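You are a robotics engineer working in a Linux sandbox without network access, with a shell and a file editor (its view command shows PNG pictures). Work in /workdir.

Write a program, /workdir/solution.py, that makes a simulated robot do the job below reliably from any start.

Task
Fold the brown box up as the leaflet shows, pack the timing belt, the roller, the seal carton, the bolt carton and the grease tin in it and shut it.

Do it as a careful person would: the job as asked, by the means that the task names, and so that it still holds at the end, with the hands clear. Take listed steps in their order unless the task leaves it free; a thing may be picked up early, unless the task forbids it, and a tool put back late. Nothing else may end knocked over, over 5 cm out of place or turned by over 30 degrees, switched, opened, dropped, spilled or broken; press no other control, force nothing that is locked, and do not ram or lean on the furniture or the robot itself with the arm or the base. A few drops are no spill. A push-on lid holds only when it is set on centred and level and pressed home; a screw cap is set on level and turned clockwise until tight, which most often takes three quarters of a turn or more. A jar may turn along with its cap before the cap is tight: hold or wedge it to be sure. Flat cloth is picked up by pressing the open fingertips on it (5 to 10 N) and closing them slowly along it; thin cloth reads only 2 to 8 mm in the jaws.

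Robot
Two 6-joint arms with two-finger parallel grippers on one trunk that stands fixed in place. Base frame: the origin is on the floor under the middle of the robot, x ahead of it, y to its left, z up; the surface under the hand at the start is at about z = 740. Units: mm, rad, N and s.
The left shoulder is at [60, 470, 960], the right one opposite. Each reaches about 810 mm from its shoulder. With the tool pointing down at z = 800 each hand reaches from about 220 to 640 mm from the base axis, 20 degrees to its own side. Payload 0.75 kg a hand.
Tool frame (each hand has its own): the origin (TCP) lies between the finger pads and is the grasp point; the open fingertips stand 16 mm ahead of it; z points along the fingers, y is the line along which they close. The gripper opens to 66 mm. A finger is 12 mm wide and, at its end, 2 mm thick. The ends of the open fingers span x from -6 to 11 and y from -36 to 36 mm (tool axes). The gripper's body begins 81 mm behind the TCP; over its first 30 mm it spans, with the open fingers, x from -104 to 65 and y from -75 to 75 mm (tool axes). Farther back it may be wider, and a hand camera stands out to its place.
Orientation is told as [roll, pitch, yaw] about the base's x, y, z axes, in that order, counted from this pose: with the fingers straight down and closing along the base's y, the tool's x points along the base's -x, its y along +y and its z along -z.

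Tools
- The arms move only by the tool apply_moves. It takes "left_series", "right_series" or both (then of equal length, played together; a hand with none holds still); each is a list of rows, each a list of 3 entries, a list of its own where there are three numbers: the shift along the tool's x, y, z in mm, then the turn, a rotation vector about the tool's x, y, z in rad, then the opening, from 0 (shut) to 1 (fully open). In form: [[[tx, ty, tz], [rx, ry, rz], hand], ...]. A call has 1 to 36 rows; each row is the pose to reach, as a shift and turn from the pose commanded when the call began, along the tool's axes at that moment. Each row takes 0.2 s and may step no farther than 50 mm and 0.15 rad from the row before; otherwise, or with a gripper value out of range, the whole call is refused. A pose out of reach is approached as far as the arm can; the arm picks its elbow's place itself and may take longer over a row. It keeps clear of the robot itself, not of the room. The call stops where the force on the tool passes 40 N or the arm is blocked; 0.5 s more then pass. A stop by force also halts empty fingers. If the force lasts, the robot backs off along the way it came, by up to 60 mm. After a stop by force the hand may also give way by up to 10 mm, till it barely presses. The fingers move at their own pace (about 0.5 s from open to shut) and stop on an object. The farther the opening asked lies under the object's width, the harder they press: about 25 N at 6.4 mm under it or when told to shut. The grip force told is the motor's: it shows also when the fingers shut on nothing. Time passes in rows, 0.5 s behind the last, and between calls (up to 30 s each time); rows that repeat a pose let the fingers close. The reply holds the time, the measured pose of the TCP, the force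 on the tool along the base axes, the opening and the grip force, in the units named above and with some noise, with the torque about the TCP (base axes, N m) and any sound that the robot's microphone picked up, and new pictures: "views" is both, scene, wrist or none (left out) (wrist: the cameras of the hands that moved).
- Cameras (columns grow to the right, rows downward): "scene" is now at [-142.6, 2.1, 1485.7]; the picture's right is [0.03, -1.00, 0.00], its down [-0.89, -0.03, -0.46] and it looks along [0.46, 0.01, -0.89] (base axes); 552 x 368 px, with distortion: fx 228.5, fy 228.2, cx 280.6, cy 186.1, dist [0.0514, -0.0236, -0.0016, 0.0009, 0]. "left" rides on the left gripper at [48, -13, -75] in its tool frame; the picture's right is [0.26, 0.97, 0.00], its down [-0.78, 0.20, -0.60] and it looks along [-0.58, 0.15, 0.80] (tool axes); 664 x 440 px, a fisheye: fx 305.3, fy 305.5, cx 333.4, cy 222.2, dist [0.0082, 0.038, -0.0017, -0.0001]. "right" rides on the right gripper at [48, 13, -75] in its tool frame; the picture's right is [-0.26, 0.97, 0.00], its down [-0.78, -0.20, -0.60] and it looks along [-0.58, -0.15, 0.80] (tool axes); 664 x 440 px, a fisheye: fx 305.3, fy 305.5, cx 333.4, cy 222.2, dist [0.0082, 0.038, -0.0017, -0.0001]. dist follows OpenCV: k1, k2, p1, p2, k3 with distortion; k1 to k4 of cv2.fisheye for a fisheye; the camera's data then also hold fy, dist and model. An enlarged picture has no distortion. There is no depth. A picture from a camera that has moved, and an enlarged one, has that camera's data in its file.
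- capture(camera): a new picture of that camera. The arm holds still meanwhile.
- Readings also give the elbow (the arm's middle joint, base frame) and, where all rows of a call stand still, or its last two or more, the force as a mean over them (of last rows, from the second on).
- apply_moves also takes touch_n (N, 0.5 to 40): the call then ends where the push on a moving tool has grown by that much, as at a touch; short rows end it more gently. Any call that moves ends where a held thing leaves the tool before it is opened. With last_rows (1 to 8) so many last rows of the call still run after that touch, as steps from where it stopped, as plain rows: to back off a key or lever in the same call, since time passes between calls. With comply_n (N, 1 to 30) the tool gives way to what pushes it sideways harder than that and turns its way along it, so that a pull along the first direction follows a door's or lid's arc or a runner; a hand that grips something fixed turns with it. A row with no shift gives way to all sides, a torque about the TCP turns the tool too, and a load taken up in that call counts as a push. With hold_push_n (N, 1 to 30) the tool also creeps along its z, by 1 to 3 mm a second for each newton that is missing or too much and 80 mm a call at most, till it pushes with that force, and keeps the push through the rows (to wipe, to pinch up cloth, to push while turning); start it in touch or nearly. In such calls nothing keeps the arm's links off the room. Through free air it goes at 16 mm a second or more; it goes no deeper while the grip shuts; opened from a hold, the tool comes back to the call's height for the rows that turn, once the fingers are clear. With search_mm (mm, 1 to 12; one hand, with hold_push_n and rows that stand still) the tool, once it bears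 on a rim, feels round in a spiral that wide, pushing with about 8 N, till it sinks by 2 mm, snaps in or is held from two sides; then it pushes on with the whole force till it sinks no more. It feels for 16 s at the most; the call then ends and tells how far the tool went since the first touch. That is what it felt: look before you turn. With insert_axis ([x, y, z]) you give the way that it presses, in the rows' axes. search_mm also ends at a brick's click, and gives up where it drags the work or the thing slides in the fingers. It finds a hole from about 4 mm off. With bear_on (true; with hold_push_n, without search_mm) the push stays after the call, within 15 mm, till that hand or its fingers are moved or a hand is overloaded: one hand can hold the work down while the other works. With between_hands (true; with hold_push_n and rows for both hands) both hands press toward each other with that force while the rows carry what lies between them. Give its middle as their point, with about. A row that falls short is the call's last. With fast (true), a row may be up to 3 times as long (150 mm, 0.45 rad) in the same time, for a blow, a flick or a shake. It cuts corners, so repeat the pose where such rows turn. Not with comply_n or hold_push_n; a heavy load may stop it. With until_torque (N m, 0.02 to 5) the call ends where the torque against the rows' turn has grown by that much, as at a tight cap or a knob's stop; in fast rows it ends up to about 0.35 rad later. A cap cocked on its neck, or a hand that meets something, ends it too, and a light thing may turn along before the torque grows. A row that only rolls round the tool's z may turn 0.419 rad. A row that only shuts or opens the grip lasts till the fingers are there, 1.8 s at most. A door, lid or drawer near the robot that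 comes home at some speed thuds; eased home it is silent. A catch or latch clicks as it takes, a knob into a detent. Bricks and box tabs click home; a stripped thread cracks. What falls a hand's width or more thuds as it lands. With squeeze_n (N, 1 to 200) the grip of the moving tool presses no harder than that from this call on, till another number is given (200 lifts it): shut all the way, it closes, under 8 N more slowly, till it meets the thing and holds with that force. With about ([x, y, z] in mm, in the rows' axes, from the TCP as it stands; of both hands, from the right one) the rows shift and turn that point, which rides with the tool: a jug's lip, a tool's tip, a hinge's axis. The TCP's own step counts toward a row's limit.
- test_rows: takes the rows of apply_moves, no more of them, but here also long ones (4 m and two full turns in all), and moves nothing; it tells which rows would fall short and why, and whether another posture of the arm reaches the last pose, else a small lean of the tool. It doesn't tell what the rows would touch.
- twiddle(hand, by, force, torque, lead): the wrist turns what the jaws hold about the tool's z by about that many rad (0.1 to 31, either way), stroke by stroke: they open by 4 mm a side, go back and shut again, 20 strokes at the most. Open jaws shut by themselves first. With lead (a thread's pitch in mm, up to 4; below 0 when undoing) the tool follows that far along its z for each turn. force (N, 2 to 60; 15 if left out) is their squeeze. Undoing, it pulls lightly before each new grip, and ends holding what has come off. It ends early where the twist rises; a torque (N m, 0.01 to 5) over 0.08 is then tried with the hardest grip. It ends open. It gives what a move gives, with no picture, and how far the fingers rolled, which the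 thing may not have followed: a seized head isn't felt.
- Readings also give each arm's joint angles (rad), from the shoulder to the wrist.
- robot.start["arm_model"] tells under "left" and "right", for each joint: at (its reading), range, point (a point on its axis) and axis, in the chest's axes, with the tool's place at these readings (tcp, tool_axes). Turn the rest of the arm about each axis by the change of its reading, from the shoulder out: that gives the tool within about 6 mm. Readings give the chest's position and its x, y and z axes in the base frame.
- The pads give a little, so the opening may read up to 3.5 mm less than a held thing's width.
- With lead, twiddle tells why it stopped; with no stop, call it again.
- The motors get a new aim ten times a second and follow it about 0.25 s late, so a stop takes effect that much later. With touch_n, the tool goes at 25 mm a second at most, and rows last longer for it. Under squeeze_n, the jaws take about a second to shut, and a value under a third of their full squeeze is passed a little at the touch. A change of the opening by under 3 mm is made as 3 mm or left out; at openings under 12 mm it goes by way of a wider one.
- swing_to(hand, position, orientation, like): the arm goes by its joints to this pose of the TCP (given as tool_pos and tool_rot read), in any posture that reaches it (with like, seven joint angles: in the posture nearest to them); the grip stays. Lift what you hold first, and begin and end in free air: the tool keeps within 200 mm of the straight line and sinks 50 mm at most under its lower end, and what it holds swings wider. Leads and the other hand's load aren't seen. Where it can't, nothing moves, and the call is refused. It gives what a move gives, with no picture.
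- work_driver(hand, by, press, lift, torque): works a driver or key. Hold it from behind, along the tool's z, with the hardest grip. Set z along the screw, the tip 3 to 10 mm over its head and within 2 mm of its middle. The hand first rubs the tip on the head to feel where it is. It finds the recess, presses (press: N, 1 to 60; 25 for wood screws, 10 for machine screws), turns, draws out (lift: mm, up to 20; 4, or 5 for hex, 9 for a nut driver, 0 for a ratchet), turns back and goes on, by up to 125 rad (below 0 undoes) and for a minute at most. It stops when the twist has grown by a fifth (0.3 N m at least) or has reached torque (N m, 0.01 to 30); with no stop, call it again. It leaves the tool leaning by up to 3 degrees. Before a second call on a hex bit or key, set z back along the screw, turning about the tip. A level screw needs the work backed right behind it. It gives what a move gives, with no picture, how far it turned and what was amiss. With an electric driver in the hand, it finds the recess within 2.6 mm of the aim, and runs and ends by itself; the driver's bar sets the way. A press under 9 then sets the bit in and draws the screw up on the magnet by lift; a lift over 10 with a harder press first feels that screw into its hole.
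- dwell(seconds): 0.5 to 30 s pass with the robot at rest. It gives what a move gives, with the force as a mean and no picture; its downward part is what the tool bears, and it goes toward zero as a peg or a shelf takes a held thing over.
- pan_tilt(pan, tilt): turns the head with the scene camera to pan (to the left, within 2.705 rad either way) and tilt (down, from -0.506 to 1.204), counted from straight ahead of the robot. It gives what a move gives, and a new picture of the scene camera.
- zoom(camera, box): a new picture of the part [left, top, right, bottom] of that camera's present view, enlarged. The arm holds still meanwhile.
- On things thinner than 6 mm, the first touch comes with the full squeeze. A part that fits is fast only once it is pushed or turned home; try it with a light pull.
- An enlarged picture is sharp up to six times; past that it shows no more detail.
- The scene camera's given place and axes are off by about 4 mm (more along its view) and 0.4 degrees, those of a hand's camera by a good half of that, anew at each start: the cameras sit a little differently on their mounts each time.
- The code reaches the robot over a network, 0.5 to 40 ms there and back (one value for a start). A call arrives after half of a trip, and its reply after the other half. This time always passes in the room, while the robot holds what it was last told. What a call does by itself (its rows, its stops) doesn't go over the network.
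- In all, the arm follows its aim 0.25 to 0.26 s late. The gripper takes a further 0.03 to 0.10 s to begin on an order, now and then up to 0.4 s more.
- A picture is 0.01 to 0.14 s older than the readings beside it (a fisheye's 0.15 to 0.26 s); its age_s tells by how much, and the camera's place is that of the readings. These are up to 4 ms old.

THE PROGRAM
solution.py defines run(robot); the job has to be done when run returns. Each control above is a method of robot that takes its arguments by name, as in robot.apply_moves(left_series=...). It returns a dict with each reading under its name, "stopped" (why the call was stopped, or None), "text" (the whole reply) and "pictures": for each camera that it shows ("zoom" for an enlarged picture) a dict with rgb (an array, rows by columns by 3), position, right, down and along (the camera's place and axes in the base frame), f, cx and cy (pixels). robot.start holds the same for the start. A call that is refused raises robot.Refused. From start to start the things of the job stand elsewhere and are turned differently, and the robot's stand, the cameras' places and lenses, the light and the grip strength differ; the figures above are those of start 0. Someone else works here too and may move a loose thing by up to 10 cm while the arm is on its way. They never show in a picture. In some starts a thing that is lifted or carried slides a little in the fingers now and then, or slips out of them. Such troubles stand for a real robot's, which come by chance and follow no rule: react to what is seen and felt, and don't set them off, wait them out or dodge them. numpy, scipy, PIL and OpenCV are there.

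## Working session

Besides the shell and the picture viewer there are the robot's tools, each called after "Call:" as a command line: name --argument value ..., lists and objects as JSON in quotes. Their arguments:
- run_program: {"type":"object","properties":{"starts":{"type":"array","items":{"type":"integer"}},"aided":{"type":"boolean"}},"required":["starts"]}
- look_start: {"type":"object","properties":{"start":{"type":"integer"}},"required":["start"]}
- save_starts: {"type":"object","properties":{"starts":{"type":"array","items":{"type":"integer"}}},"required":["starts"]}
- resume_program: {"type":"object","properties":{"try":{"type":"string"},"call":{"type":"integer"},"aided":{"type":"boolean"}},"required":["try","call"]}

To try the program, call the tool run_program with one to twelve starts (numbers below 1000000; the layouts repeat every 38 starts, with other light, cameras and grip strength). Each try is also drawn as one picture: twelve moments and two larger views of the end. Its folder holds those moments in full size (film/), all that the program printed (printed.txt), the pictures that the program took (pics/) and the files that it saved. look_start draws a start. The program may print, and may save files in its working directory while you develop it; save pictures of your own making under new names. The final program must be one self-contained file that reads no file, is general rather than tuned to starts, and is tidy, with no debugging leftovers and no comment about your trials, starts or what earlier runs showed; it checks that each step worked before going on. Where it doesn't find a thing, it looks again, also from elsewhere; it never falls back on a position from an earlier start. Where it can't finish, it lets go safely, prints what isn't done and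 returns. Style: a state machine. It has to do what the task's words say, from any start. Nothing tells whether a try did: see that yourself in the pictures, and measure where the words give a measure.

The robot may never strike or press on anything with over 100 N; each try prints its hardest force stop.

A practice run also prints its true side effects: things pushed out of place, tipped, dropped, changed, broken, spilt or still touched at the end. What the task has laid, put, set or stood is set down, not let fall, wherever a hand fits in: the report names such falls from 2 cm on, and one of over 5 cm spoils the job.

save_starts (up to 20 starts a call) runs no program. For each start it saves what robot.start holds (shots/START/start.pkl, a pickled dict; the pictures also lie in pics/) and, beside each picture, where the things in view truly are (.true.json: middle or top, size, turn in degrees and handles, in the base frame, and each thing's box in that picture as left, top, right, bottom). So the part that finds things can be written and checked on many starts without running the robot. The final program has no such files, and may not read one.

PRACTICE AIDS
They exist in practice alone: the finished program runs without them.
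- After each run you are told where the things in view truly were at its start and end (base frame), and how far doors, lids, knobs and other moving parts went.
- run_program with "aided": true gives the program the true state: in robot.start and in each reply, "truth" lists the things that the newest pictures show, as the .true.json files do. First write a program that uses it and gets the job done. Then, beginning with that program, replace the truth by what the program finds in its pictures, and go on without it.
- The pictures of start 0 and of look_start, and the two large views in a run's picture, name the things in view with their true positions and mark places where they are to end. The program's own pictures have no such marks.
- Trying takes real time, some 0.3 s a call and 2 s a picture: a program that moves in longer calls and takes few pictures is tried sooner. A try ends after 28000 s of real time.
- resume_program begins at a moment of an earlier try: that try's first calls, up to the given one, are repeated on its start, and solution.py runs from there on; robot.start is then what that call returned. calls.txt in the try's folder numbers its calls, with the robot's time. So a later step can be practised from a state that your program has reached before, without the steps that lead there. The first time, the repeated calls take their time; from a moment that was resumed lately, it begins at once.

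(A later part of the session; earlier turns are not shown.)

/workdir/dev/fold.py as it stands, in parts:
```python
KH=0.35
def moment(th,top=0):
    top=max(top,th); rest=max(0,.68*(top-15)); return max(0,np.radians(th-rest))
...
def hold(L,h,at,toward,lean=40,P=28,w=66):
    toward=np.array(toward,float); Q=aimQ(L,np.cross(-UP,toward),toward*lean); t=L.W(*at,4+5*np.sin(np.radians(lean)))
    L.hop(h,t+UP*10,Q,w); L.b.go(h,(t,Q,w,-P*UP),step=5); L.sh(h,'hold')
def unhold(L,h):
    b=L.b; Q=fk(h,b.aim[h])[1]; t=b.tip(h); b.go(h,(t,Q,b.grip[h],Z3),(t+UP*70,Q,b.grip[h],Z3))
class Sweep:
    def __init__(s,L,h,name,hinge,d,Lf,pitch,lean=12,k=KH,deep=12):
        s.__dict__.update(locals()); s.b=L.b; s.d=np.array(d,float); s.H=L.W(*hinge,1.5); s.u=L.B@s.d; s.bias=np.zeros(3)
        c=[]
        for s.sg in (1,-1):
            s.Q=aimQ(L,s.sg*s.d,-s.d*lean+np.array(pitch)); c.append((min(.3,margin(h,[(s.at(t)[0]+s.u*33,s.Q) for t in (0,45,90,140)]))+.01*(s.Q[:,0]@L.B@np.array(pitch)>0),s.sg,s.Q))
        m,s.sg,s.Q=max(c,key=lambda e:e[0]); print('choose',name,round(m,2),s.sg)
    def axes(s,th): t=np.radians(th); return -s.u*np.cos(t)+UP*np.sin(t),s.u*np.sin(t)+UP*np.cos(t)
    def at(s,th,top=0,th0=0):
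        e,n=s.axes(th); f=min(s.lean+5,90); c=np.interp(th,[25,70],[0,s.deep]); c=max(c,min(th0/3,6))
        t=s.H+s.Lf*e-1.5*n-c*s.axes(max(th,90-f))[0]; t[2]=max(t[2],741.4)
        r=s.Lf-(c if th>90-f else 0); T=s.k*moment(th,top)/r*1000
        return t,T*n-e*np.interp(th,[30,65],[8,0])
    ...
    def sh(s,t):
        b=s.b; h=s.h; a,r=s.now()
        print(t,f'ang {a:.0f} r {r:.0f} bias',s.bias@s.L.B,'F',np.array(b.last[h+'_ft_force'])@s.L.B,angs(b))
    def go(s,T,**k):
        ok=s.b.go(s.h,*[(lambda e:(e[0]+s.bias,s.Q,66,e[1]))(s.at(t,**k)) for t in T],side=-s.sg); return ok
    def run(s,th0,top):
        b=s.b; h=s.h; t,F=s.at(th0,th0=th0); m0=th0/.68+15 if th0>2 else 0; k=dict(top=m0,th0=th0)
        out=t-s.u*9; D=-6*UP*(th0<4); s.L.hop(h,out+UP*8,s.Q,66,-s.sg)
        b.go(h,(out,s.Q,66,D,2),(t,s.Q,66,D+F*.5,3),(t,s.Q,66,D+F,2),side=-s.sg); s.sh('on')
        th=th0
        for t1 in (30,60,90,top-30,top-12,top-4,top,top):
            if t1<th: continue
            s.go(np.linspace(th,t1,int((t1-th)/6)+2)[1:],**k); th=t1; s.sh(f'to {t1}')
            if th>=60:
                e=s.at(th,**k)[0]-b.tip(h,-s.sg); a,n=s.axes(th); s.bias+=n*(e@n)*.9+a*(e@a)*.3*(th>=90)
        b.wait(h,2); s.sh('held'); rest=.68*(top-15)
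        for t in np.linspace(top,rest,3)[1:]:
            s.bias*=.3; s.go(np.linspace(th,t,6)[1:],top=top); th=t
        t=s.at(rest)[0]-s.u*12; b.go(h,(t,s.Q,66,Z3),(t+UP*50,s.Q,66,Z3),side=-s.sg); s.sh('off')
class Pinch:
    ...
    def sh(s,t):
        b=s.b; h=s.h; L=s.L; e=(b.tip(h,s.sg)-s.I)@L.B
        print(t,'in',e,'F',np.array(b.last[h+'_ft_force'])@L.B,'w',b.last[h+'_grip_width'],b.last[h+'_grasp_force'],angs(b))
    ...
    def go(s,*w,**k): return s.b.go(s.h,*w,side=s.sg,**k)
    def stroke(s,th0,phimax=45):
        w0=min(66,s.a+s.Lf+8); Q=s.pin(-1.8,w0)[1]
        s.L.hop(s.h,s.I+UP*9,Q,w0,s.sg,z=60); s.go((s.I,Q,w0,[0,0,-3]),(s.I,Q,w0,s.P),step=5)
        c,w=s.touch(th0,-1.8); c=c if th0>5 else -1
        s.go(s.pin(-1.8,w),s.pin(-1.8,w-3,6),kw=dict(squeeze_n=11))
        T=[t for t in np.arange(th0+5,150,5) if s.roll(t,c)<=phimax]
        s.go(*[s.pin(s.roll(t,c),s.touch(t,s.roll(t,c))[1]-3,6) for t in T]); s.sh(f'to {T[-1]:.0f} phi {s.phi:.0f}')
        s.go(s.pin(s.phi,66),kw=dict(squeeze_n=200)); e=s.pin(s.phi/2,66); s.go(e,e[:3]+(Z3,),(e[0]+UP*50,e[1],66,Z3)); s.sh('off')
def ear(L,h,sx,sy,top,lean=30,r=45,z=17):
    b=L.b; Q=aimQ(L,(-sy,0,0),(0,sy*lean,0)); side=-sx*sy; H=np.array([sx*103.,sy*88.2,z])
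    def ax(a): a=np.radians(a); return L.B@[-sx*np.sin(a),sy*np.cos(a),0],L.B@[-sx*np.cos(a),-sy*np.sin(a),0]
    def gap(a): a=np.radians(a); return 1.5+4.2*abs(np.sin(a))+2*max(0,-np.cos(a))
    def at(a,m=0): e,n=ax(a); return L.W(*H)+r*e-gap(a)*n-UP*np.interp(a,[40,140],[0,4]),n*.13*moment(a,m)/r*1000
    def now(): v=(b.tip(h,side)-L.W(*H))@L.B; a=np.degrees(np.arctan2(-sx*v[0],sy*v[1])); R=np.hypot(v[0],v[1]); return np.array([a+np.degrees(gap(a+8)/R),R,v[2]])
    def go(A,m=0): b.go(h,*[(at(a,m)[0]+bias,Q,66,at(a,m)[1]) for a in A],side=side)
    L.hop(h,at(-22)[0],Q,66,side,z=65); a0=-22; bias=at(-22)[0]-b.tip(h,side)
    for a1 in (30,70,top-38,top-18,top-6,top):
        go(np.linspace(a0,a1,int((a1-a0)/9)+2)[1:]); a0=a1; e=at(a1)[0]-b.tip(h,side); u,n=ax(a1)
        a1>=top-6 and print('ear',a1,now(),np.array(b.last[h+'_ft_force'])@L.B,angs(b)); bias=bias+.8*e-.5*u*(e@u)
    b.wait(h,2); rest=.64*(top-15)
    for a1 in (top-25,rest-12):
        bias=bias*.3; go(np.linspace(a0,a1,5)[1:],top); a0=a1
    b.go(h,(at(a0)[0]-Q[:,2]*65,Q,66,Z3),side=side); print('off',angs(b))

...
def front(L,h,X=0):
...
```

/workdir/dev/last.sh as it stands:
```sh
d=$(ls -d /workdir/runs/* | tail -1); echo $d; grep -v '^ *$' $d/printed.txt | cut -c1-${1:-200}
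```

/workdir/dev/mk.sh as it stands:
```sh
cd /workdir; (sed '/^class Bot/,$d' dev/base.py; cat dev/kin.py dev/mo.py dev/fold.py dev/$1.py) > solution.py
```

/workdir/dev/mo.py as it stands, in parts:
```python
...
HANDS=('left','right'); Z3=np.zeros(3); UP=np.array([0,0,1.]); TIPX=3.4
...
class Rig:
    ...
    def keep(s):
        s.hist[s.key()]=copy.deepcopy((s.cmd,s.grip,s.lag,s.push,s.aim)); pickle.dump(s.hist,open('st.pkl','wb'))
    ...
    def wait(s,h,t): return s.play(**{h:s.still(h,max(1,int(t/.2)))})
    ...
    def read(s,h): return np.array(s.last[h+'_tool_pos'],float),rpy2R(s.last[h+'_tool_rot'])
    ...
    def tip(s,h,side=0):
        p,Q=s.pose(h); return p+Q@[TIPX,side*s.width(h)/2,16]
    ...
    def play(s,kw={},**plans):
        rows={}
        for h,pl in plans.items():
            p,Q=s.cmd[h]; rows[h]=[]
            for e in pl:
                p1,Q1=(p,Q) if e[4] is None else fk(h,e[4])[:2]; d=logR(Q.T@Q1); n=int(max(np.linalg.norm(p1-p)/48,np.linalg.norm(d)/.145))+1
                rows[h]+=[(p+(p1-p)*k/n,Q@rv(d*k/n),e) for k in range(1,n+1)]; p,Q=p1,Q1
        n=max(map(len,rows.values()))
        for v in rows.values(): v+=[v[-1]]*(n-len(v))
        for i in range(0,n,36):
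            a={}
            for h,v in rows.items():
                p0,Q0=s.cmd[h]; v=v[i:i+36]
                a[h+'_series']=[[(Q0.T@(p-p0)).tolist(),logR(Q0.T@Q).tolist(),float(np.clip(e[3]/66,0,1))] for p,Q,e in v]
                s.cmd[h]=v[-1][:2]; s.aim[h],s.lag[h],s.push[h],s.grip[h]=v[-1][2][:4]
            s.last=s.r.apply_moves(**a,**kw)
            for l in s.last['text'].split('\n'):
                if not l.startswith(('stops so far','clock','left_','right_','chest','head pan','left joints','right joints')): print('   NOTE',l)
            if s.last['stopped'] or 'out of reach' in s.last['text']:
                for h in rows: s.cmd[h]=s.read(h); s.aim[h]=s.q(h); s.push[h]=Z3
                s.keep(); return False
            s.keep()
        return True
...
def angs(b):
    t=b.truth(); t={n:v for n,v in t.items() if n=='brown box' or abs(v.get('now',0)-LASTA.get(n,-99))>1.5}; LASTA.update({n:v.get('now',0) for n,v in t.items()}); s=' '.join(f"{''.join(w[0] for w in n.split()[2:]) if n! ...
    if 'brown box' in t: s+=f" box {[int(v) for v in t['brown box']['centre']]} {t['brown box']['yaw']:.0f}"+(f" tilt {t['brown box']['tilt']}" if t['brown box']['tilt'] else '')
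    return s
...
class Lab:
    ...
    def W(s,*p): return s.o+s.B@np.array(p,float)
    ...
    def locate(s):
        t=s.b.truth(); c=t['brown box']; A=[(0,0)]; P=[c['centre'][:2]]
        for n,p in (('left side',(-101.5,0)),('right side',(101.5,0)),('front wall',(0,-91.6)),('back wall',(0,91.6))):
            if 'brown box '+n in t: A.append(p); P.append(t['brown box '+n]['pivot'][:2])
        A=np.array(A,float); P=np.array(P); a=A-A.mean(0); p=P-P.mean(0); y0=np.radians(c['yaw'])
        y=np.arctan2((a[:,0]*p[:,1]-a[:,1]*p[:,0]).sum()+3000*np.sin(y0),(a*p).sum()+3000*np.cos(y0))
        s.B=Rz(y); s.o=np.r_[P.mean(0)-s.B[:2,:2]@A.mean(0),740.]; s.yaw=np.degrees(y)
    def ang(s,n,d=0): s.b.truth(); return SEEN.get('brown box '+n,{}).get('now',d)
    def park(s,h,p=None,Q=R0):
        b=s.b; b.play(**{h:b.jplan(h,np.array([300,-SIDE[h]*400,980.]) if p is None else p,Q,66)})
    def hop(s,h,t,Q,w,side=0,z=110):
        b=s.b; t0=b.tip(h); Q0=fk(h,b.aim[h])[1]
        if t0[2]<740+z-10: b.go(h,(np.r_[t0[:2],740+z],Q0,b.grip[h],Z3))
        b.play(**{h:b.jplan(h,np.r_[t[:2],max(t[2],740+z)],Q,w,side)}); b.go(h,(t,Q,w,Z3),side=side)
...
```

Call:
resume_program --try "034_start3" --call 145 --aided true

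```text
start 3: the program ran to its end; ended at 314 s after 16 calls; force stops 0; side effects: kit box is still touched; kit box front is still touched; kit box inner is still touched; picture: runs/037_start3/film.png
truly, at the start (base frame, mm): brown box middle [471.0, -46.0, 741.0], turned -5.0 degrees; timing belt middle [647.0, -276.0, 753.0], turned -160.0 degrees; brown box inside top [471.0, -44.0, 743.0], turned -5.0 degrees; roller middle [495.0, -353.0, 753.0], turned -121.0 degrees; seal carton middle [696.0, 361.0, 751.0], turned 65.0 degrees; bolt carton middle [570.0, 406.0, 752.0], turned -100.0 degrees; grease tin middle [358.0, 323.0, 752.0], turned 149.0 degrees; brown box left front ear middle [336.0, -152.0, 741.0], turned to -0.0 degrees (shut 90.0, open 0.0); brown box left side middle [346.0, -35.0, 741.0], turned to 0.0 degrees (shut 90.0, open 0.0); brown box left back ear middle [355.0, 80.0, 741.0], turned to 0.0 degrees (shut 90.0, open 0.0); brown box left lid wing middle [375.0, 193.0, 741.0], turned to 0.0 degrees (shut 90.0, open 0.0); brown box front wall middle [461.0, -161.0, 741.0], turned to -0.0 degrees (shut 90.0, open 0.0); brown box wall top middle [459.0, -188.0, 741.0], turned to -0.0 degrees (shut 90.0, open 0.0); brown box inner wall middle [456.0, -215.0, 741.0], turned to 0.0 degrees (shut 90.0, open 0.0); brown box back wall middle [480.0, 70.0, 741.0], turned to -0.0 degrees (shut 90.0, open 0.0); brown box lid middle [490.0, 180.0, 741.0], turned to 0.0 degrees (shut 90.0, open 0.0)
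truly, at the end (base frame, mm): brown box middle [402.0, -126.0, 741.0], turned 0.0 degrees; timing belt middle [647.0, -276.0, 753.0], turned -160.0 degrees; brown box inside top [402.0, -125.0, 743.0], turned 0.0 degrees; roller middle [495.0, -353.0, 753.0], turned -121.0 degrees; seal carton middle [696.0, 361.0, 751.0], turned 65.0 degrees; bolt carton middle [570.0, 406.0, 752.0], turned -100.0 degrees; grease tin middle [358.0, 323.0, 752.0], turned 149.0 degrees; brown box inner wall middle [402.0, -204.0, 774.0], turned to 116.8 degrees (shut 90.0, open 0.0); brown box front wall middle [402.0, -218.0, 766.0], turned to 89.6 degrees (shut 90.0, open 0.0); brown box wall top middle [402.0, -216.0, 792.0], turned to 37.7 degrees (shut 90.0, open 0.0); brown box back wall middle [401.0, -11.0, 741.0], turned to 0.3 degrees (shut 90.0, open 0.0); brown box right front ear middle [476.0, -214.0, 767.0], turned to 89.7 degrees (shut 90.0, open 0.0); brown box left back ear middle [325.0, -34.0, 767.0], turned to 81.3 degrees (shut 90.0, open 0.0); brown box right back ear middle [478.0, -33.0, 767.0], turned to 80.6 degrees (shut 90.0, open 0.0); brown box left side middle [299.0, -127.0, 766.0], turned to 86.1 degrees (shut 90.0, open 0.0); brown box right side middle [505.0, -126.0, 766.0], turned to 86.1 degrees (shut 90.0, open 0.0)
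truly, parts that move: brown box left front ear turns from 90 (shut) to 0 (open) degrees: -0 at the start, -0 to 100.1 on the way, 89.7 at the end; brown box left side turns from 90 (shut) to 0 (open) degrees: 0 at the start, 0 to 86.1 on the way, 86.1 at the end; brown box left back ear turns from 90 (shut) to 0 (open) degrees: 0 at the start, 0 to 81.3 on the way, 81.3 at the end; brown box left lid wing turns from 90 (shut) to 0 (open) degrees: 0 at the start, 0 to 0.3 on the way, 0.3 at the end; brown box front wall turns from 90 (shut) to 0 (open) degrees: -0 at the start, -0 to 91.7 on the way, 89.6 at the end; brown box wall top turns from 90 (shut) to 0 (open) degrees: -0 at the start, -0 to 37.7 on the way, 37.7 at the end; brown box inner wall turns from 90 (shut) to 0 (open) degrees: 0 at the start, 0 to 116.8 on the way, 116.8 at the end; brown box back wall turns from 90 (shut) to 0 (open) degrees: -0 at the start, -0 to 0.3 on the way, 0.3 at the end
 iw=78 lfe=100 ls=81 rfe=98 wt=20 box [402, -126, 741] 0
(83, 75, 63) err [-2.6 -4.6 -6.3] F [-5.4  1.8 17.5] w 45.7 iw=101 lfe=92 ls=83 rfe=92 wt=23 box [402, -126, 741] 0
(86, 84, 73) err [ -2.9  -7.5 -10.5] F [-6.8 -2.2 21.4] w 31.8 fw=89 iw=109 lfe=90 rfe=89 wt=26 box [402, -126, 741] 0
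(90, 90, 90) err [ -3.2 -13.7  -8.4] F [-4.  -5.2 18.5] w 25.7 iw=115 ls=85 wt=33 box [402, -126, 741] 0
(90, 90, 90) err [ -3.6 -10.8  -6.1] F [ -7.7 -11.2  18.8] w 22.7 iw=117 wt=38 box [402, -126, 741] 0
```

```bash
cd /workdir; sh dev/last.sh 170 | grep -v '^  '
```

```text
/workdir/runs/037_start3
restored 0.0 /workdir/runs/034_start3/st.pkl
hold l + [ 2.8 46.3  7.2] - [-4.3 46.3  7.2] F [-5.  10.1 33.5] w 7.1 0.0 bw=0 fw=0 lbe=81 lfe=81 ls=75 l=-0 rbe=81 rfe=78 rs=78 box [401, -125, 741] 0
clock 293.8
(0, 9.5, 9.5) err [-0.4 -1.6 -1. ] F [-4.3 -3.   3.2] w 0.0 iw=13 wt=6 box [402, -126, 741] 0
(24, 15, 22) err [ 0.2 -6.  -2. ] F [ 3.4 -1.5 -3.8] w 0.0 fw=24 iw=27 wt=17 box [402, -126, 741] 0
(60, 20, 25) err [-0.2  0.6 -2.7] F [-0.6 -1.8 -0.4] w 50.0 fw=60 rfe=80 box [402, -126, 741] 0
(70, 26, 27) err [ 0.6 -0.9 -0.1] F [-2.7 -3.1  5. ] w 66.0 fw=73 iw=30 lfe=84 rfe=85 wt=19 box [402, -126, 741] 0
(75, 36, 33) err [ 0.6 -2.  -1.4] F [-3.  -0.6  7.1] w 66.0 fw=82 iw=35 lfe=87 rfe=88 wt=22 box [402, -126, 741] 0
(78, 50, 44) err [ 0.2 -2.7 -2.2] F [-4.5 -1.2 10.7] w 66.0 fw=88 iw=61 lfe=96 ls=77 rfe=94 box [402, -126, 741] 0
(80, 64, 54) err [-0.1 -3.  -8.5] F [-10.9  -4.9  24.1] w 58.9 fw=92 iw=78 lfe=100 ls=81 rfe=98 wt=20 box [402, -126, 741] 0
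(83, 75, 63) err [-2.6 -4.6 -6.3] F [-5.4  1.8 17.5] w 45.7 iw=101 lfe=92 ls=83 rfe=92 wt=23 box [402, -126, 741] 0
(86, 84, 73) err [ -2.9  -7.5 -10.5] F [-6.8 -2.2 21.4] w 31.8 fw=89 iw=109 lfe=90 rfe=89 wt=26 box [402, -126, 741] 0
(90, 90, 90) err [ -3.2 -13.7  -8.4] F [-4.  -5.2 18.5] w 25.7 iw=115 ls=85 wt=33 box [402, -126, 741] 0
(90, 90, 90) err [ -3.6 -10.8  -6.1] F [ -7.7 -11.2  18.8] w 22.7 iw=117 wt=38 box [402, -126, 741] 0
```

```bash
cd /workdir; python - <<'E'
s=open('/workdir/dev/fold.py').read()
s=s.replace("        for t1 in (30,60,90,top-30,top-12,top-4,top,top):\n            if t1<th: continue\n            s.go(np.linspace(th,t1,int((t1-th)/6)+2)[1:],**k); th=t1; s.sh(f'to {t1}')",
"        for t1 in (30,60,90,top-30,top-12,top-4,top,top,top):\n            if t1<th or t1>top: continue\n            s.go(np.linspace(th,t1,int((t1-th)/6)+2)[1:],**k); th=t1")
s=s.replace("b.wait(h,2); s.sh('held'); rest=.68*(top-15)","b.wait(h,2); s.sh('held'); rest=max(th0,.65*(top-15)); top=max(top,m0)").replace("for t in np.linspace(top,rest,3)[1:]:\n            s.bias*=.3; s.go(np.linspace(th,t,6)[1:],top=top)","for t in np.linspace(th,rest,3)[1:]:\n            s.bias*=.3; s.go(np.linspace(th,t,6)[1:],top=top)")
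s=s.replace("side=-s.sg); s.sh('on')","side=-s.sg)").replace("; print('choose',name,round(m,2),s.sg)","")
s=s.replace("T=s.k*moment(th,top)/r*1000","T=s.k*moment(th,top)/r*1000+s.extra*np.interp(th,[133,145,160],[0,5,8])").replace("k=KH,deep=12)","k=KH,deep=12,extra=0)")
s=s.replace("L.hop(h,at(-22)[0],Q,66,side,z=65); a0=-22; bias=at(-22)[0]-b.tip(h,side)","a0=a0-14; L.hop(h,at(a0)[0],Q,66,side,z=65); bias=at(a0)[0]-b.tip(h,side)").replace("def ear(L,h,sx,sy,top,","def ear(L,h,sx,sy,top,a0=-18,").replace("a1>=top-6 and","a1>=top and")
open('/workdir/dev/fold.py','w').write(s)
E
cat > dev/e25.py <<'E'
def run(robot):
    L=Lab(robot); b=L.b; W=L.W; L.locate(); S=((1,'right side'),(-1,'left side'))
    for s,n in S: Sweep(L,'right',n,(s*101.5,-50),(-s,0,0),48.2,(0,-10,0),0,extra=1).run(82,157)
    for sx in (1,-1): ear(L,'right',sx,-1,144,lean=27)
    unhold(L,'left'); L.park('left'); L.locate()
    hold(L,'right',(0,-20),(0,-1,0),lean=25,w=30)
    for sx in (-1,1): ear(L,'left',sx,1,146,lean=35)
    L.park('left'); unhold(L,'right'); L.locate()
    for k in range(2): Pinch(L,'right','inner wall',(-15,-143),(0,1,0),49.3,a=9).stroke(12*k,40)
    L.park('right'); hold(L,'left',(0,45),(0,1,0),40,w=8); L.locate(); print('clock',b.last['clock'])
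    for s,n in S: Sweep(L,'right',n,(s*101.5,-50),(-s,0,0),48.2,(0,-10,0),0).run(L.ang(n),96)
    print('clock',b.last['clock'])
    front(L,'right')
    print(' '*2000)
E
sh dev/mk.sh e25
```

```text
(no output)
```

Call:
resume_program --try "031_start3" --call 72 --aided true

```text
start 3: the program ran to its end; ended at 371 s after 143 calls; force stops 3, the hardest at 42 N; side effects: kit box is still touched; picture: runs/038_start3/film.png
truly, at the start (base frame, mm): brown box middle [471.0, -46.0, 741.0], turned -5.0 degrees; timing belt middle [647.0, -276.0, 753.0], turned -160.0 degrees; brown box inside top [471.0, -44.0, 743.0], turned -5.0 degrees; roller middle [495.0, -353.0, 753.0], turned -121.0 degrees; seal carton middle [696.0, 361.0, 751.0], turned 65.0 degrees; bolt carton middle [570.0, 406.0, 752.0], turned -100.0 degrees; grease tin middle [358.0, 323.0, 752.0], turned 149.0 degrees; brown box left front ear middle [336.0, -152.0, 741.0], turned to -0.0 degrees (shut 90.0, open 0.0); brown box left side middle [346.0, -35.0, 741.0], turned to 0.0 degrees (shut 90.0, open 0.0); brown box left back ear middle [355.0, 80.0, 741.0], turned to 0.0 degrees (shut 90.0, open 0.0); brown box left lid wing middle [375.0, 193.0, 741.0], turned to 0.0 degrees (shut 90.0, open 0.0); brown box front wall middle [461.0, -161.0, 741.0], turned to -0.0 degrees (shut 90.0, open 0.0); brown box wall top middle [459.0, -188.0, 741.0], turned to -0.0 degrees (shut 90.0, open 0.0); brown box inner wall middle [456.0, -215.0, 741.0], turned to 0.0 degrees (shut 90.0, open 0.0); brown box back wall middle [480.0, 70.0, 741.0], turned to -0.0 degrees (shut 90.0, open 0.0); brown box lid middle [490.0, 180.0, 741.0], turned to 0.0 degrees (shut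 90.0, open 0.0)
truly, at the end (base frame, mm): brown box middle [381.0, -163.0, 741.0], turned -7.0 degrees; timing belt middle [647.0, -276.0, 753.0], turned -160.0 degrees; brown box inside top [381.0, -161.0, 743.0], turned -7.0 degrees; roller middle [495.0, -353.0, 753.0], turned -121.0 degrees; seal carton middle [696.0, 361.0, 751.0], turned 65.0 degrees; bolt carton middle [570.0, 406.0, 752.0], turned -100.0 degrees; grease tin middle [358.0, 323.0, 752.0], turned 149.0 degrees; brown box front wall middle [367.0, -278.0, 742.0], turned to 0.0 degrees (shut 90.0, open 0.0); brown box back wall middle [396.0, -48.0, 741.0], turned to 0.2 degrees (shut 90.0, open 0.0); brown box wall top middle [363.0, -305.0, 742.0], turned to 0.2 degrees (shut 90.0, open 0.0); brown box inner wall middle [360.0, -332.0, 742.0], turned to 0.0 degrees (shut 90.0, open 0.0); brown box left side middle [277.0, -150.0, 765.0], turned to 81.9 degrees (shut 90.0, open 0.0); brown box right front ear middle [475.0, -293.0, 765.0], turned to -10.5 degrees (shut 90.0, open 0.0); brown box right side middle [485.0, -176.0, 765.0], turned to 83.5 degrees (shut 90.0, open 0.0); brown box left back ear middle [275.0, -39.0, 763.0], turned to -37.4 degrees (shut 90.0, open 0.0); brown box left front ear middle [246.0, -258.0, 763.0], turned to -36.6 degrees (shut 90.0, open 0.0)
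truly, parts that move: brown box left front ear turns from 90 (shut) to 0 (open) degrees: -0 at the start, -74 to -0 on the way, -36.6 at the end; brown box left side turns from 90 (shut) to 0 (open) degrees: 0 at the start, 0 to 159.8 on the way, 81.9 at the end; brown box left back ear turns from 90 (shut) to 0 (open) degrees: 0 at the start, -73.9 to 0 on the way, -37.4 at the end; brown box left lid wing turns from 90 (shut) to 0 (open) degrees: 0 at the start, 0 to 0.5 on the way, 0.5 at the end; brown box front wall turns from 90 (shut) to 0 (open) degrees: -0 at the start, -0 to 0.1 on the way, 0 at the end; brown box wall top turns from 90 (shut) to 0 (open) degrees: -0 at the start, -0 to 0.2 on the way, 0.2 at the end; brown box inner wall turns from 90 (shut) to 0 (open) degrees: 0 at the start, 0 to 0.1 on the way, 0 at the end; brown box back wall turns from 90 (shut) to 0 (open) degrees: -0 at the start, -0.1 to 0.4 on the way, 0.2 at the end
 err [-1.7  1.8  0.5] F [-2.3 -1.9  1.2] w 65.6  box [381, -163, 741] -7
(80, 64, 54) err [-1.5  4.7  2.7] F [-2.7 -1.3  0.7] w 56.8  box [381, -163, 741] -7
(83, 75, 63) err [-4.8  6.7  2.6] F [-2.6 -1.7  0.7] w 43.8  box [381, -163, 741] -7
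(86, 84, 73) err [-5.1  2.5  0.6] F [-3.2 -2.5  1.4] w 27.2  box [381, -163, 741] -7
(90, 90, 90) err [-3.1 -6.1 -2.2] F [-1.6 -1.9 -0.2] w 5.5  box [381, -163, 741] -7
(90, 90, 90) err [ -0.2 -11.8  -3.7] F [-1.7 -3.   1.6] w 0.0  box [381, -163, 741] -7
```

```bash
cd /workdir; sh dev/last.sh 170 | grep -v '^    '
```

```text
/workdir/runs/038_start3
restored 1.0 /workdir/runs/031_start3/st.pkl
held ang 159 r 36 bias [-1.7 -0.  -5.8] F [ 5.9 -1.2 21.3] bw=0 fw=0 iw=0 lbe=-8 lfe=-8 ls=82 rbe=-79 rfe=-79 rs=161 wt=0 box [399, -128, 741] 0
off ang 83 r 84 bias [-0.1 -0.  -0.5] F [ 0.   0.5 -1.7] l=-0 rbe=-42 rfe=-42 rs=94 box [399, -129, 741] 0
held ang 157 r 38 bias [-5.   0.  -1.1] F [0.6 5.5 6. ] lbe=-70 lfe=-70 ls=158 box [399, -129, 741] 0
off ang 83 r 88 bias [-0.5  0.  -0.1] F [-0.6  0.5 -2.3] lbe=-37 lfe=-37 ls=92 box [399, -129, 741] 0
   NOTE stopped in row 2 (left hand): the force on the tool passed its limit at 40 N (the readings are from after the stop); the commanded pose is now the measured one
ear 144 [143.4  43.9  -4.5] [-2.9 -0.9  1. ] rfe=-10 rs=84 box [354, -92, 742] -6
off  box [354, -92, 742] -6
ear 144 [144.7  42.8  -4.6] [ 0.4  0.1 -0.3]  box [354, -92, 742] -6
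off  box [354, -92, 742] -6
hold r + [-19.3 -25.8   6. ] - [ 10.5 -25.5   6. ] F [ -3.4 -10.   39.3] w 29.8 0.0  box [354, -92, 741] -6
   NOTE stopped in row 5 (right hand): the force on the tool passed its limit at 42 N (the readings are from after the stop); the commanded pose is now the measured one
   NOTE stopped in row 4 (left hand): the force on the tool passed its limit at 40 N (the readings are from after the stop); the commanded pose is now the measured one
ear 146 [160.6  47.7 -10.1] [ 3.  -3.7  1.2] lbe=-45 llw=0 ls=83 box [379, -162, 741] -7
off lbe=-38 flap=0 box [380, -160, 742] -7
ear 146 [148.1  38.   -3.7] [-3.7  2.6  0.1] rlw=0 box [380, -160, 742] -7
off  box [380, -160, 742] -7
pinch inner wall 0.3 1
to 45 phi 37 in [ 4.4  4.  11.7] F [-2.9 -2.8  0.3] w 46.7 0.0  box [380, -160, 741] -7
off in [10.   7.9 72.3] F [-0.7 -1.  -1.7] w 66.0 0.0  box [380, -160, 741] -7
pinch inner wall 0.3 1
to 57 phi 37 in [ 3.9  4.7 11.8] F [-1.9 -3.9  0.1] w 44.0 0.1  box [380, -160, 741] -7
off in [ 9.4  7.6 72.6] F [ 0.  -0.2 -2.1] w 66.0 0.1  box [380, -160, 741] -7
hold l + [-0.3 46.6  7.2] - [-7.5 46.5  7.3] F [-6.4  8.6 32.2] w 7.2 0.0  box [380, -161, 741] -7
clock 317.3
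held ang 94 r 44 bias [ -5.2  -0.  -24.3] F [-2.  -1.   0.9]  box [381, -162, 741] -7
off ang 79 r 120 bias [-0.5  0.  -2.2] F [ 1.9  1.  -1.4]  box [381, -162, 741] -7
held ang 97 r 42 bias [-15.5   0.  -19.5] F [-0.5 -0.7  2. ]  box [381, -162, 741] -7
off ang 85 r 109 bias [-1.4 -0.  -1.8] F [-0.6 -0.4 -4. ]  box [381, -163, 741] -7
clock 350.9
(0, 0.1, 0.1) err [ -9.5 -14.2 -20. ] F [ 0.8 -0.6  0.7] w 0.0  box [381, -163, 741] -7
(24, 15, 22) err [ -7.6 -13.4 -24.9] F [ 2.2  0.6 -3. ] w 0.0  box [381, -163, 741] -7
(60, 20, 25) err [-1.6 -1.1 -8.7] F [-0.3 -0.6 -3. ] w 50.0  box [381, -163, 741] -7
(70, 26, 27) err [ 0.2  0.1 -1.6] F [-1.8 -1.5  1.5] w 65.6  box [381, -163, 741] -7
(75, 36, 33) err [-0.2  0.6  0.4] F [-2.8 -1.3  1.2] w 65.6  box [381, -163, 741] -7
(78, 50, 44) err [-1.7  1.8  0.5] F [-2.3 -1.9  1.2] w 65.6  box [381, -163, 741] -7
(80, 64, 54) err [-1.5  4.7  2.7] F [-2.7 -1.3  0.7] w 56.8  box [381, -163, 741] -7
(83, 75, 63) err [-4.8  6.7  2.6] F [-2.6 -1.7  0.7] w 43.8  box [381, -163, 741] -7
(86, 84, 73) err [-5.1  2.5  0.6] F [-3.2 -2.5  1.4] w 27.2  box [381, -163, 741] -7
(90, 90, 90) err [-3.1 -6.1 -2.2] F [-1.6 -1.9 -0.2] w 5.5  box [381, -163, 741] -7
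(90, 90, 90) err [ -0.2 -11.8  -3.7] F [-1.7 -3.   1.6] w 0.0  box [381, -163, 741] -7
```

```bash
cd /workdir; python - <<'E'
s=open('/workdir/dev/fold.py').read()
s=s.replace("a0=a0-14; L.hop(h,at(a0)[0],Q,66,side,z=65); bias=at(a0)[0]-b.tip(h,side)","t=L.W(sx*(111+60*np.sin(np.radians(max(0,-a0)))),sy*(88+r*np.cos(np.radians(a0))),z); L.hop(h,t,Q,66,side,z=65); bias=t-b.tip(h,side); a0-=4; go([a0])")
s=s.replace("for a1 in (30,70,top-38","for a1 in (0,30,70,top-38").replace("a1>=top and","a1 in(0,top) and")
open('/workdir/dev/fold.py','w').write(s)
s=open('/workdir/dev/mo.py').read()
s=s.replace("for h in rows: s.cmd[h]=s.read(h)","for h in (HANDS if s.last['stopped'] else rows): s.cmd[h]=s.read(h)")
s=s.replace("s.keep(); return False","s.keep(); assert not STRICT or 'held thing' in s.last['text'],angs(s); return False").replace("SEEN={}","SEEN={}; STRICT=True")
open('/workdir/dev/mo.py','w').write(s)
E
sed -i "s/run(82,157)/run(82,152)/; s/ear(L,'right',sx,-1,144,/ear(L,'right',sx,-1,144,-28,/; s/ear(L,'left',sx,1,146,/ear(L,'left',sx,1,146,-28,/" dev/e25.py; sh dev/mk.sh e25
```

```text
(no output)
```

Call:
resume_program --try "031_start3" --call 72 --aided true

```text
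start 3: the program crashed; ended at 237 s after 67 calls; force stops 1, the hardest at 42 N; side effects: kit box is still touched; kit box left back ear is still touched; picture: runs/039_start3/film.png
truly, at the start (base frame, mm): brown box middle [471.0, -46.0, 741.0], turned -5.0 degrees; timing belt middle [647.0, -276.0, 753.0], turned -160.0 degrees; brown box inside top [471.0, -44.0, 743.0], turned -5.0 degrees; roller middle [495.0, -353.0, 753.0], turned -121.0 degrees; seal carton middle [696.0, 361.0, 751.0], turned 65.0 degrees; bolt carton middle [570.0, 406.0, 752.0], turned -100.0 degrees; grease tin middle [358.0, 323.0, 752.0], turned 149.0 degrees; brown box left front ear middle [336.0, -152.0, 741.0], turned to -0.0 degrees (shut 90.0, open 0.0); brown box left side middle [346.0, -35.0, 741.0], turned to 0.0 degrees (shut 90.0, open 0.0); brown box left back ear middle [355.0, 80.0, 741.0], turned to 0.0 degrees (shut 90.0, open 0.0); brown box left lid wing middle [375.0, 193.0, 741.0], turned to 0.0 degrees (shut 90.0, open 0.0); brown box front wall middle [461.0, -161.0, 741.0], turned to -0.0 degrees (shut 90.0, open 0.0); brown box wall top middle [459.0, -188.0, 741.0], turned to -0.0 degrees (shut 90.0, open 0.0); brown box inner wall middle [456.0, -215.0, 741.0], turned to 0.0 degrees (shut 90.0, open 0.0); brown box back wall middle [480.0, 70.0, 741.0], turned to -0.0 degrees (shut 90.0, open 0.0); brown box lid middle [490.0, 180.0, 741.0], turned to 0.0 degrees (shut 90.0, open 0.0)
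truly, at the end (base frame, mm): brown box middle [401.0, -130.0, 741.0], turned 1.0 degrees; timing belt middle [647.0, -276.0, 753.0], turned -160.0 degrees; brown box inside top [401.0, -128.0, 743.0], turned 1.0 degrees; roller middle [495.0, -353.0, 753.0], turned -121.0 degrees; seal carton middle [696.0, 361.0, 751.0], turned 65.0 degrees; bolt carton middle [570.0, 406.0, 752.0], turned -100.0 degrees; grease tin middle [358.0, 323.0, 752.0], turned 149.0 degrees; brown box left back ear middle [280.0, -21.0, 763.0], turned to -34.8 degrees (shut 90.0, open 0.0); brown box front wall middle [402.0, -246.0, 742.0], turned to 0.1 degrees (shut 90.0, open 0.0); brown box left front ear middle [326.0, -221.0, 770.0], turned to 85.2 degrees (shut 90.0, open 0.0); brown box left lid wing middle [284.0, 99.0, 742.0], turned to 0.3 degrees (shut 90.0, open 0.0); brown box left side middle [296.0, -131.0, 765.0], turned to 81.0 degrees (shut 90.0, open 0.0); brown box right front ear middle [478.0, -221.0, 769.0], turned to 82.3 degrees (shut 90.0, open 0.0); brown box right side middle [506.0, -129.0, 765.0], turned to 83.1 degrees (shut 90.0, open 0.0); brown box back wall middle [400.0, -14.0, 742.0], turned to 0.1 degrees (shut 90.0, open 0.0); brown box wall top middle [403.0, -273.0, 742.0], turned to 0.2 degrees (shut 90.0, open 0.0)
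truly, parts that move: brown box left front ear turns from 90 (shut) to 0 (open) degrees: -0 at the start, -65.5 to 152.2 on the way, 85.2 at the end; brown box left side turns from 90 (shut) to 0 (open) degrees: 0 at the start, 0 to 156.9 on the way, 81 at the end; brown box left back ear turns from 90 (shut) to 0 (open) degrees: 0 at the start, -65.4 to 0 on the way, -34.8 at the end; brown box left lid wing turns from 90 (shut) to 0 (open) degrees: 0 at the start, 0 to 0.3 on the way, 0.3 at the end; brown box front wall turns from 90 (shut) to 0 (open) degrees: -0 at the start, -0 to 0.1 on the way, 0.1 at the end; brown box wall top turns from 90 (shut) to 0 (open) degrees: -0 at the start, -0 to 0.2 on the way, 0.2 at the end; brown box inner wall turns from 90 (shut) to 0 (open) degrees: 0 at the start, 0 to 0.1 on the way, 0.1 at the end; brown box back wall turns from 90 (shut) to 0 (open) degrees: -0 at the start, -0 to 0.4 on the way, 0.1 at the end
kdir/runs/031_start3/st.pkl
held ang 158 r 35 bias [-0.8  0.  -3.7] F [ 8.7 -0.3 17.7] bw=0 fw=-0 iw=0 lbe=-8 lfe=-8 ls=82 rbe=-78 rfe=-78 rs=161 wt=0 box [399, -128, 741] 0
off ang 82 r 84 bias [-0.1  0.  -0.3] F [ 0.   0.3 -2.4] l=-0 rbe=-40 rfe=-40 rs=93 box [399, -129, 741] 0
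held ang 156 r 39 bias [-6.6 -0.  -0.6] F [0.5 3.8 6.3] lbe=-65 lfe=-66 ls=157 box [399, -129, 741] 0
off ang 82 r 90 bias [-0.6  0.  -0.1] F [-0.1  0.1 -1.9] lbe=-34 lfe=-34 ls=91 box [399, -129, 741] 0
ear 0 [ 0.2 44.3 -0.2] [ 5.   1.5 -2.8] rfe=-0 box [399, -129, 741] 0
ear 144 [143.5  42.8  -3.8] [-3.2 -1.7  1.9] rfe=147 rs=84 box [399, -129, 741] 0
off rfe=82 box [399, -129, 741] 0
ear 0 [-0.4 43.9 -0.4] [-2.4 -1.1  0.7] lfe=-5 box [399, -129, 741] 0
ear 144 [144.1  45.   -4.1] [2.7 0.1 0.3] lfe=152 ls=81 box [399, -129, 741] 0
off lfe=85 box [399, -129, 741] 0
hold r + [-18.3 -21.6   6.3] - [ 11.5 -21.5   6. ] F [-5.8 -7.1 35.1] w 29.8 0.0  box [400, -129, 741] 0
   NOTE stopped in row 2 (left hand): the force on the tool passed its limit at 42 N (the readings are from after the stop); the commanded pose is now the measured one
Traceback (most recent call last):
  File "solution.py", line 305, in run
    for sx in (-1,1): ear(L,'left',sx,1,146,-28,lean=35)
                      ~~~^^^^^^^^^^^^^^^^^^^^^^^^^^^^^^^
  File "solution.py", line 266, in ear
    t=L.W(sx*(111+60*np.sin(np.radians(max(0,-a0)))),sy*(88+r*np.cos(np.radians(a0))),z); L.hop(h,t,Q,66,side,z=65); bias=t-b.tip(h,side); a0-=4; go([a0])
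                                                                                          ~~~~~^^^^^^^^^^^^^^^^^^^^
  File "solution.py", line 169, in hop
    b.play(**{h:b.jplan(h,np.r_[t[:2],max(t[2],740+z)],Q,w,side)}); b.go(h,(t,Q,w,Z3),side=side)
                                                                    ~~~~^^^^^^^^^^^^^^^^^^^^^^^^
  File "solution.py", line 133, in go
    def go(s,h,*way,kw={},**k): return s.play(kw,**{h:s.plan(h,way,**k)})
                                       ~~~~~~^^^^^^^^^^^^^^^^^^^^^^^^^^^^
  File "solution.py", line 130, in play
    s.keep(); assert not STRICT or 'held thing' in s.last['text'],angs(s); return False
                     ^^^^^^^^^^^^^^^^^^^^^^^^^^^^^^^^^^^^^^^^^^^^
AssertionError: llw=0 box [401, -130, 741] 1
```

```bash
cd /workdir; sh dev/last.sh 170 | grep -v '^    '
```

```text
/workdir/runs/039_start3
restored 1.0 /workdir/runs/031_start3/st.pkl
held ang 158 r 35 bias [-0.8  0.  -3.7] F [ 8.7 -0.3 17.7] bw=0 fw=-0 iw=0 lbe=-8 lfe=-8 ls=82 rbe=-78 rfe=-78 rs=161 wt=0 box [399, -128, 741] 0
off ang 82 r 84 bias [-0.1  0.  -0.3] F [ 0.   0.3 -2.4] l=-0 rbe=-40 rfe=-40 rs=93 box [399, -129, 741] 0
held ang 156 r 39 bias [-6.6 -0.  -0.6] F [0.5 3.8 6.3] lbe=-65 lfe=-66 ls=157 box [399, -129, 741] 0
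off ang 82 r 90 bias [-0.6  0.  -0.1] F [-0.1  0.1 -1.9] lbe=-34 lfe=-34 ls=91 box [399, -129, 741] 0
ear 0 [ 0.2 44.3 -0.2] [ 5.   1.5 -2.8] rfe=-0 box [399, -129, 741] 0
ear 144 [143.5  42.8  -3.8] [-3.2 -1.7  1.9] rfe=147 rs=84 box [399, -129, 741] 0
off rfe=82 box [399, -129, 741] 0
ear 0 [-0.4 43.9 -0.4] [-2.4 -1.1  0.7] lfe=-5 box [399, -129, 741] 0
ear 144 [144.1  45.   -4.1] [2.7 0.1 0.3] lfe=152 ls=81 box [399, -129, 741] 0
off lfe=85 box [399, -129, 741] 0
hold r + [-18.3 -21.6   6.3] - [ 11.5 -21.5   6. ] F [-5.8 -7.1 35.1] w 29.8 0.0  box [400, -129, 741] 0
   NOTE stopped in row 2 (left hand): the force on the tool passed its limit at 42 N (the readings are from after the stop); the commanded pose is now the measured one
Traceback (most recent call last):
  File "solution.py", line 305, in run
  File "solution.py", line 266, in ear
  File "solution.py", line 169, in hop
  File "solution.py", line 133, in go
  File "solution.py", line 130, in play
AssertionError: llw=0 box [401, -130, 741] 1
```

```bash
cd /workdir; tail -5 runs/039_start3/calls.txt; sed -i "s/sx\*(111+60/sx*(118+60/" dev/fold.py
cat > dev/e26.py <<'E'
def run(robot):
    L=Lab(robot); b=L.b; W=L.W; L.locate(); S=((1,'right side'),(-1,'left side'))
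    for sx in (-1,1): ear(L,'left',sx,1,146,-37,lean=35 if sx<0 else 42)
    L.park('left'); unhold(L,'right'); L.locate()
    for k in range(2): Pinch(L,'right','inner wall',(-15,-143),(0,1,0),49.3,a=9).stroke(12*k,40)
    L.park('right'); hold(L,'left',(0,45),(0,1,0),40,w=8); L.locate(); print('clock',b.last['clock'])
    for s,n in S: Sweep(L,'right',n,(s*101.5,-50),(-s,0,0),48.2,(0,-10,0),0).run(L.ang(n),96)
    print('clock',b.last['clock'])
    front(L,'right')
    print(' '*2000)
E
sh dev/mk.sh e26
```

```text
135 226.7 s apply_moves
136 228.1 s apply_moves
137 229.7 s apply_moves
138 235.4 s apply_moves
139 236.7 s apply_moves
```

Call:
resume_program --try "039_start3" --call 137 --aided true

```text
start 3: the program ran to its end; ended at 391 s after 86 calls; force stops 0; side effects: kit box is still touched; kit box front is still touched; kit box inner is still touched; picture: runs/040_start3/film.png
truly, at the start (base frame, mm): brown box middle [471.0, -46.0, 741.0], turned -5.0 degrees; timing belt middle [647.0, -276.0, 753.0], turned -160.0 degrees; brown box inside top [471.0, -44.0, 743.0], turned -5.0 degrees; roller middle [495.0, -353.0, 753.0], turned -121.0 degrees; seal carton middle [696.0, 361.0, 751.0], turned 65.0 degrees; bolt carton middle [570.0, 406.0, 752.0], turned -100.0 degrees; grease tin middle [358.0, 323.0, 752.0], turned 149.0 degrees; brown box left front ear middle [336.0, -152.0, 741.0], turned to -0.0 degrees (shut 90.0, open 0.0); brown box left side middle [346.0, -35.0, 741.0], turned to 0.0 degrees (shut 90.0, open 0.0); brown box left back ear middle [355.0, 80.0, 741.0], turned to 0.0 degrees (shut 90.0, open 0.0); brown box left lid wing middle [375.0, 193.0, 741.0], turned to 0.0 degrees (shut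 90.0, open 0.0); brown box front wall middle [461.0, -161.0, 741.0], turned to -0.0 degrees (shut 90.0, open 0.0); brown box wall top middle [459.0, -188.0, 741.0], turned to -0.0 degrees (shut 90.0, open 0.0); brown box inner wall middle [456.0, -215.0, 741.0], turned to 0.0 degrees (shut 90.0, open 0.0); brown box back wall middle [480.0, 70.0, 741.0], turned to -0.0 degrees (shut 90.0, open 0.0); brown box lid middle [490.0, 180.0, 741.0], turned to 0.0 degrees (shut 90.0, open 0.0)
truly, at the end (base frame, mm): brown box middle [401.0, -130.0, 741.0], turned -1.0 degrees; timing belt middle [647.0, -276.0, 753.0], turned -160.0 degrees; brown box inside top [401.0, -128.0, 743.0], turned -1.0 degrees; roller middle [495.0, -353.0, 753.0], turned -121.0 degrees; seal carton middle [696.0, 361.0, 751.0], turned 65.0 degrees; grease tin middle [358.0, 323.0, 752.0], turned 149.0 degrees; brown box inner wall middle [399.0, -209.0, 768.0], turned to 91.0 degrees (shut 90.0, open 0.0); brown box front wall middle [399.0, -221.0, 766.0], turned to 90.5 degrees (shut 90.0, open 0.0); brown box wall top middle [399.0, -218.0, 790.0], turned to 76.0 degrees (shut 90.0, open 0.0); brown box back wall middle [403.0, -14.0, 741.0], turned to 0.3 degrees (shut 90.0, open 0.0); brown box right front ear middle [472.0, -219.0, 766.0], turned to 90.0 degrees (shut 90.0, open 0.0); brown box left back ear middle [327.0, -38.0, 766.0], turned to 83.7 degrees (shut 90.0, open 0.0); brown box right back ear middle [477.0, -40.0, 766.0], turned to 83.3 degrees (shut 90.0, open 0.0); brown box left side middle [299.0, -128.0, 766.0], turned to 89.6 degrees (shut 90.0, open 0.0); brown box right side middle [502.0, -132.0, 766.0], turned to 89.6 degrees (shut 90.0, open 0.0); brown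 box lid middle [404.0, 96.0, 742.0], turned to -0.3 degrees (shut 90.0, open 0.0)
truly, parts that move: brown box left front ear turns from 90 (shut) to 0 (open) degrees: -0 at the start, -65.5 to 152.2 on the way, 90 at the end; brown box left side turns from 90 (shut) to 0 (open) degrees: 0 at the start, 0 to 156.9 on the way, 89.6 at the end; brown box left back ear turns from 90 (shut) to 0 (open) degrees: 0 at the start, -65.4 to 148.5 on the way, 83.7 at the end; brown box left lid wing turns from 90 (shut) to 0 (open) degrees: 0 at the start, 0 to 0.3 on the way, 0.3 at the end; brown box front wall turns from 90 (shut) to 0 (open) degrees: -0 at the start, -0.2 to 90.5 on the way, 90.5 at the end; brown box wall top turns from 90 (shut) to 0 (open) degrees: -0 at the start, -0 to 79.6 on the way, 76 at the end; brown box inner wall turns from 90 (shut) to 0 (open) degrees: 0 at the start, -0.1 to 91 on the way, 91 at the end; brown box back wall turns from 90 (shut) to 0 (open) degrees: -0 at the start, -0 to 0.4 on the way, 0.3 at the end
 -1
(80, 64, 54) err [-0.2  4.8  3.8] F [-2.8 -0.8  5.4] w 57.8 rs=89 wt=73 box [401, -130, 741] -1
(83, 75, 63) err [-0.2  5.5  2.5] F [-4.3  0.9  4.7] w 44.5 fw=86 iw=68 wt=75 box [401, -130, 741] -1
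(86, 84, 73) err [-0.8  2.3  1.3] F [-2.8  0.1  4.3] w 27.5 fw=88 iw=77 wt=80 box [401, -130, 741] -1
(90, 90, 90) err [-1.1 -3.8 -0.6] F [-4.8 -6.   6.5] w 16.7 fw=90 iw=88 box [401, -130, 741] -1
(90, 90, 90) err [-1.4 -3.9 -0. ] F [ -7.1 -10.9   5.5] w 17.0 iw=91 wt=76 box [401, -130, 741] -1
```

```bash
cd /workdir; sh dev/last.sh 170 | grep -v '^  [ F]'
```

```text
/workdir/runs/040_start3
restored 1.0 /workdir/runs/039_start3/st.pkl
ear 0 [-2.1 44.3 -0.5] [-2.5  2.7  1.9] bw=0 fw=0 lbe=1 lfe=85 llw=0 ls=82 l=-0 rfe=82 rs=83 wt=0 box [400, -128, 741] 0
ear 146 [147.7  42.6  -4.6] [-1.9  3.9  1.2] iw=0 lbe=148 box [400, -128, 741] 0
off lbe=84 box [400, -128, 741] 0
ear 0 [ 0.4 45.  -3.5] [ 5.1 -2.6 -3. ] rbe=1 rlw=0 box [400, -128, 741] 0
ear 146 [146.9  39.3  -3.9] [-4.7  4.4  1.8] rbe=148 rs=85 box [400, -128, 741] 0
off rbe=83 box [400, -128, 741] 0
pinch inner wall 0.3 1
to 45 phi 37 in [ 0.9 -2.3  1.8] F [-3.5 -5.8 26.4] w 53.4 7.9 iw=24 wt=24 box [401, -127, 741] 0
off in [ 1.2  0.4 51.2] F [-0.2 -1.1 -2.9] w 65.8 0.1 iw=6 wt=6 box [401, -127, 742] 0
pinch inner wall 0.3 1
to 57 phi 37 in [-0.2 -0.6  1.6] F [-4.2 -4.5 28.1] w 52.6 7.7 iw=37 wt=23 box [401, -128, 742] 0
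off in [ 1.6  2.  51.2] F [-0.2 -0.6 -3.6] w 66.0 0.0 iw=13 wt=7 box [401, -127, 742] 0
hold l + [ 2.  44.7  7.2] - [-5.2 44.8  7.2] F [-4.8 10.4 34.8] w 7.2 0.1  box [401, -127, 741] 0
clock 336.7
held ang 96 r 36 bias [-4.6 -0.   0.7] F [10.   2.4 -5.5] rs=92 box [399, -130, 741] -1
off ang 80 r 86 bias [-0.4 -0.   0.1] F [ 0.6 -0.  -2.1]  box [399, -130, 741] -1
held ang 92 r 35 bias [13.1  0.  -1.2] F [-13.6  -5.7   5.6] ls=92 box [400, -130, 741] -1
off ang 78 r 89 bias [ 1.2  0.  -0.1] F [ 0.2 -0.5 -1.5]  box [400, -130, 741] -1
clock 371.5
(0, 9.85, 9.85) err [-2.   0.2 -1.2] F [-1.4 -4.6  2.9] w 0.0  box [400, -130, 741] -1
(24, 15, 22) err [-0.9 -4.7 -3.8] F [ 4.  -2.  -3.7] w 0.0 fw=25 iw=26 ls=90 rs=89 wt=17 box [401, -130, 741] -1
(60, 20, 25) err [ 1.2 -0.1 -0.4] F [-0.4 -1.8 -1.5] w 50.0 fw=62 lfe=88 rfe=86 rs=87 box [401, -130, 741] -1
(70, 26, 27) err [ 0.6 -1.2  0. ] F [-3.1 -2.9  4.8] w 66.0 fw=73 iw=30 wt=20 box [401, -130, 741] -1
(75, 36, 33) err [ 0.4 -2.4 -1.5] F [-3.9 -1.4  6.6] w 66.0 fw=82 iw=36 lfe=89 rfe=89 wt=24 box [401, -130, 741] -1
(78, 50, 44) err [0.1 0.8 0.9] F [-2.8 -0.2  4.7] w 66.0 iw=49 wt=43 box [401, -130, 741] -1
(80, 64, 54) err [-0.2  4.8  3.8] F [-2.8 -0.8  5.4] w 57.8 rs=89 wt=73 box [401, -130, 741] -1
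(83, 75, 63) err [-0.2  5.5  2.5] F [-4.3  0.9  4.7] w 44.5 fw=86 iw=68 wt=75 box [401, -130, 741] -1
(86, 84, 73) err [-0.8  2.3  1.3] F [-2.8  0.1  4.3] w 27.5 fw=88 iw=77 wt=80 box [401, -130, 741] -1
(90, 90, 90) err [-1.1 -3.8 -0.6] F [-4.8 -6.   6.5] w 16.7 fw=90 iw=88 box [401, -130, 741] -1
(90, 90, 90) err [-1.4 -3.9 -0. ] F [ -7.1 -10.9   5.5] w 17.0 iw=91 wt=76 box [401, -130, 741] -1
```

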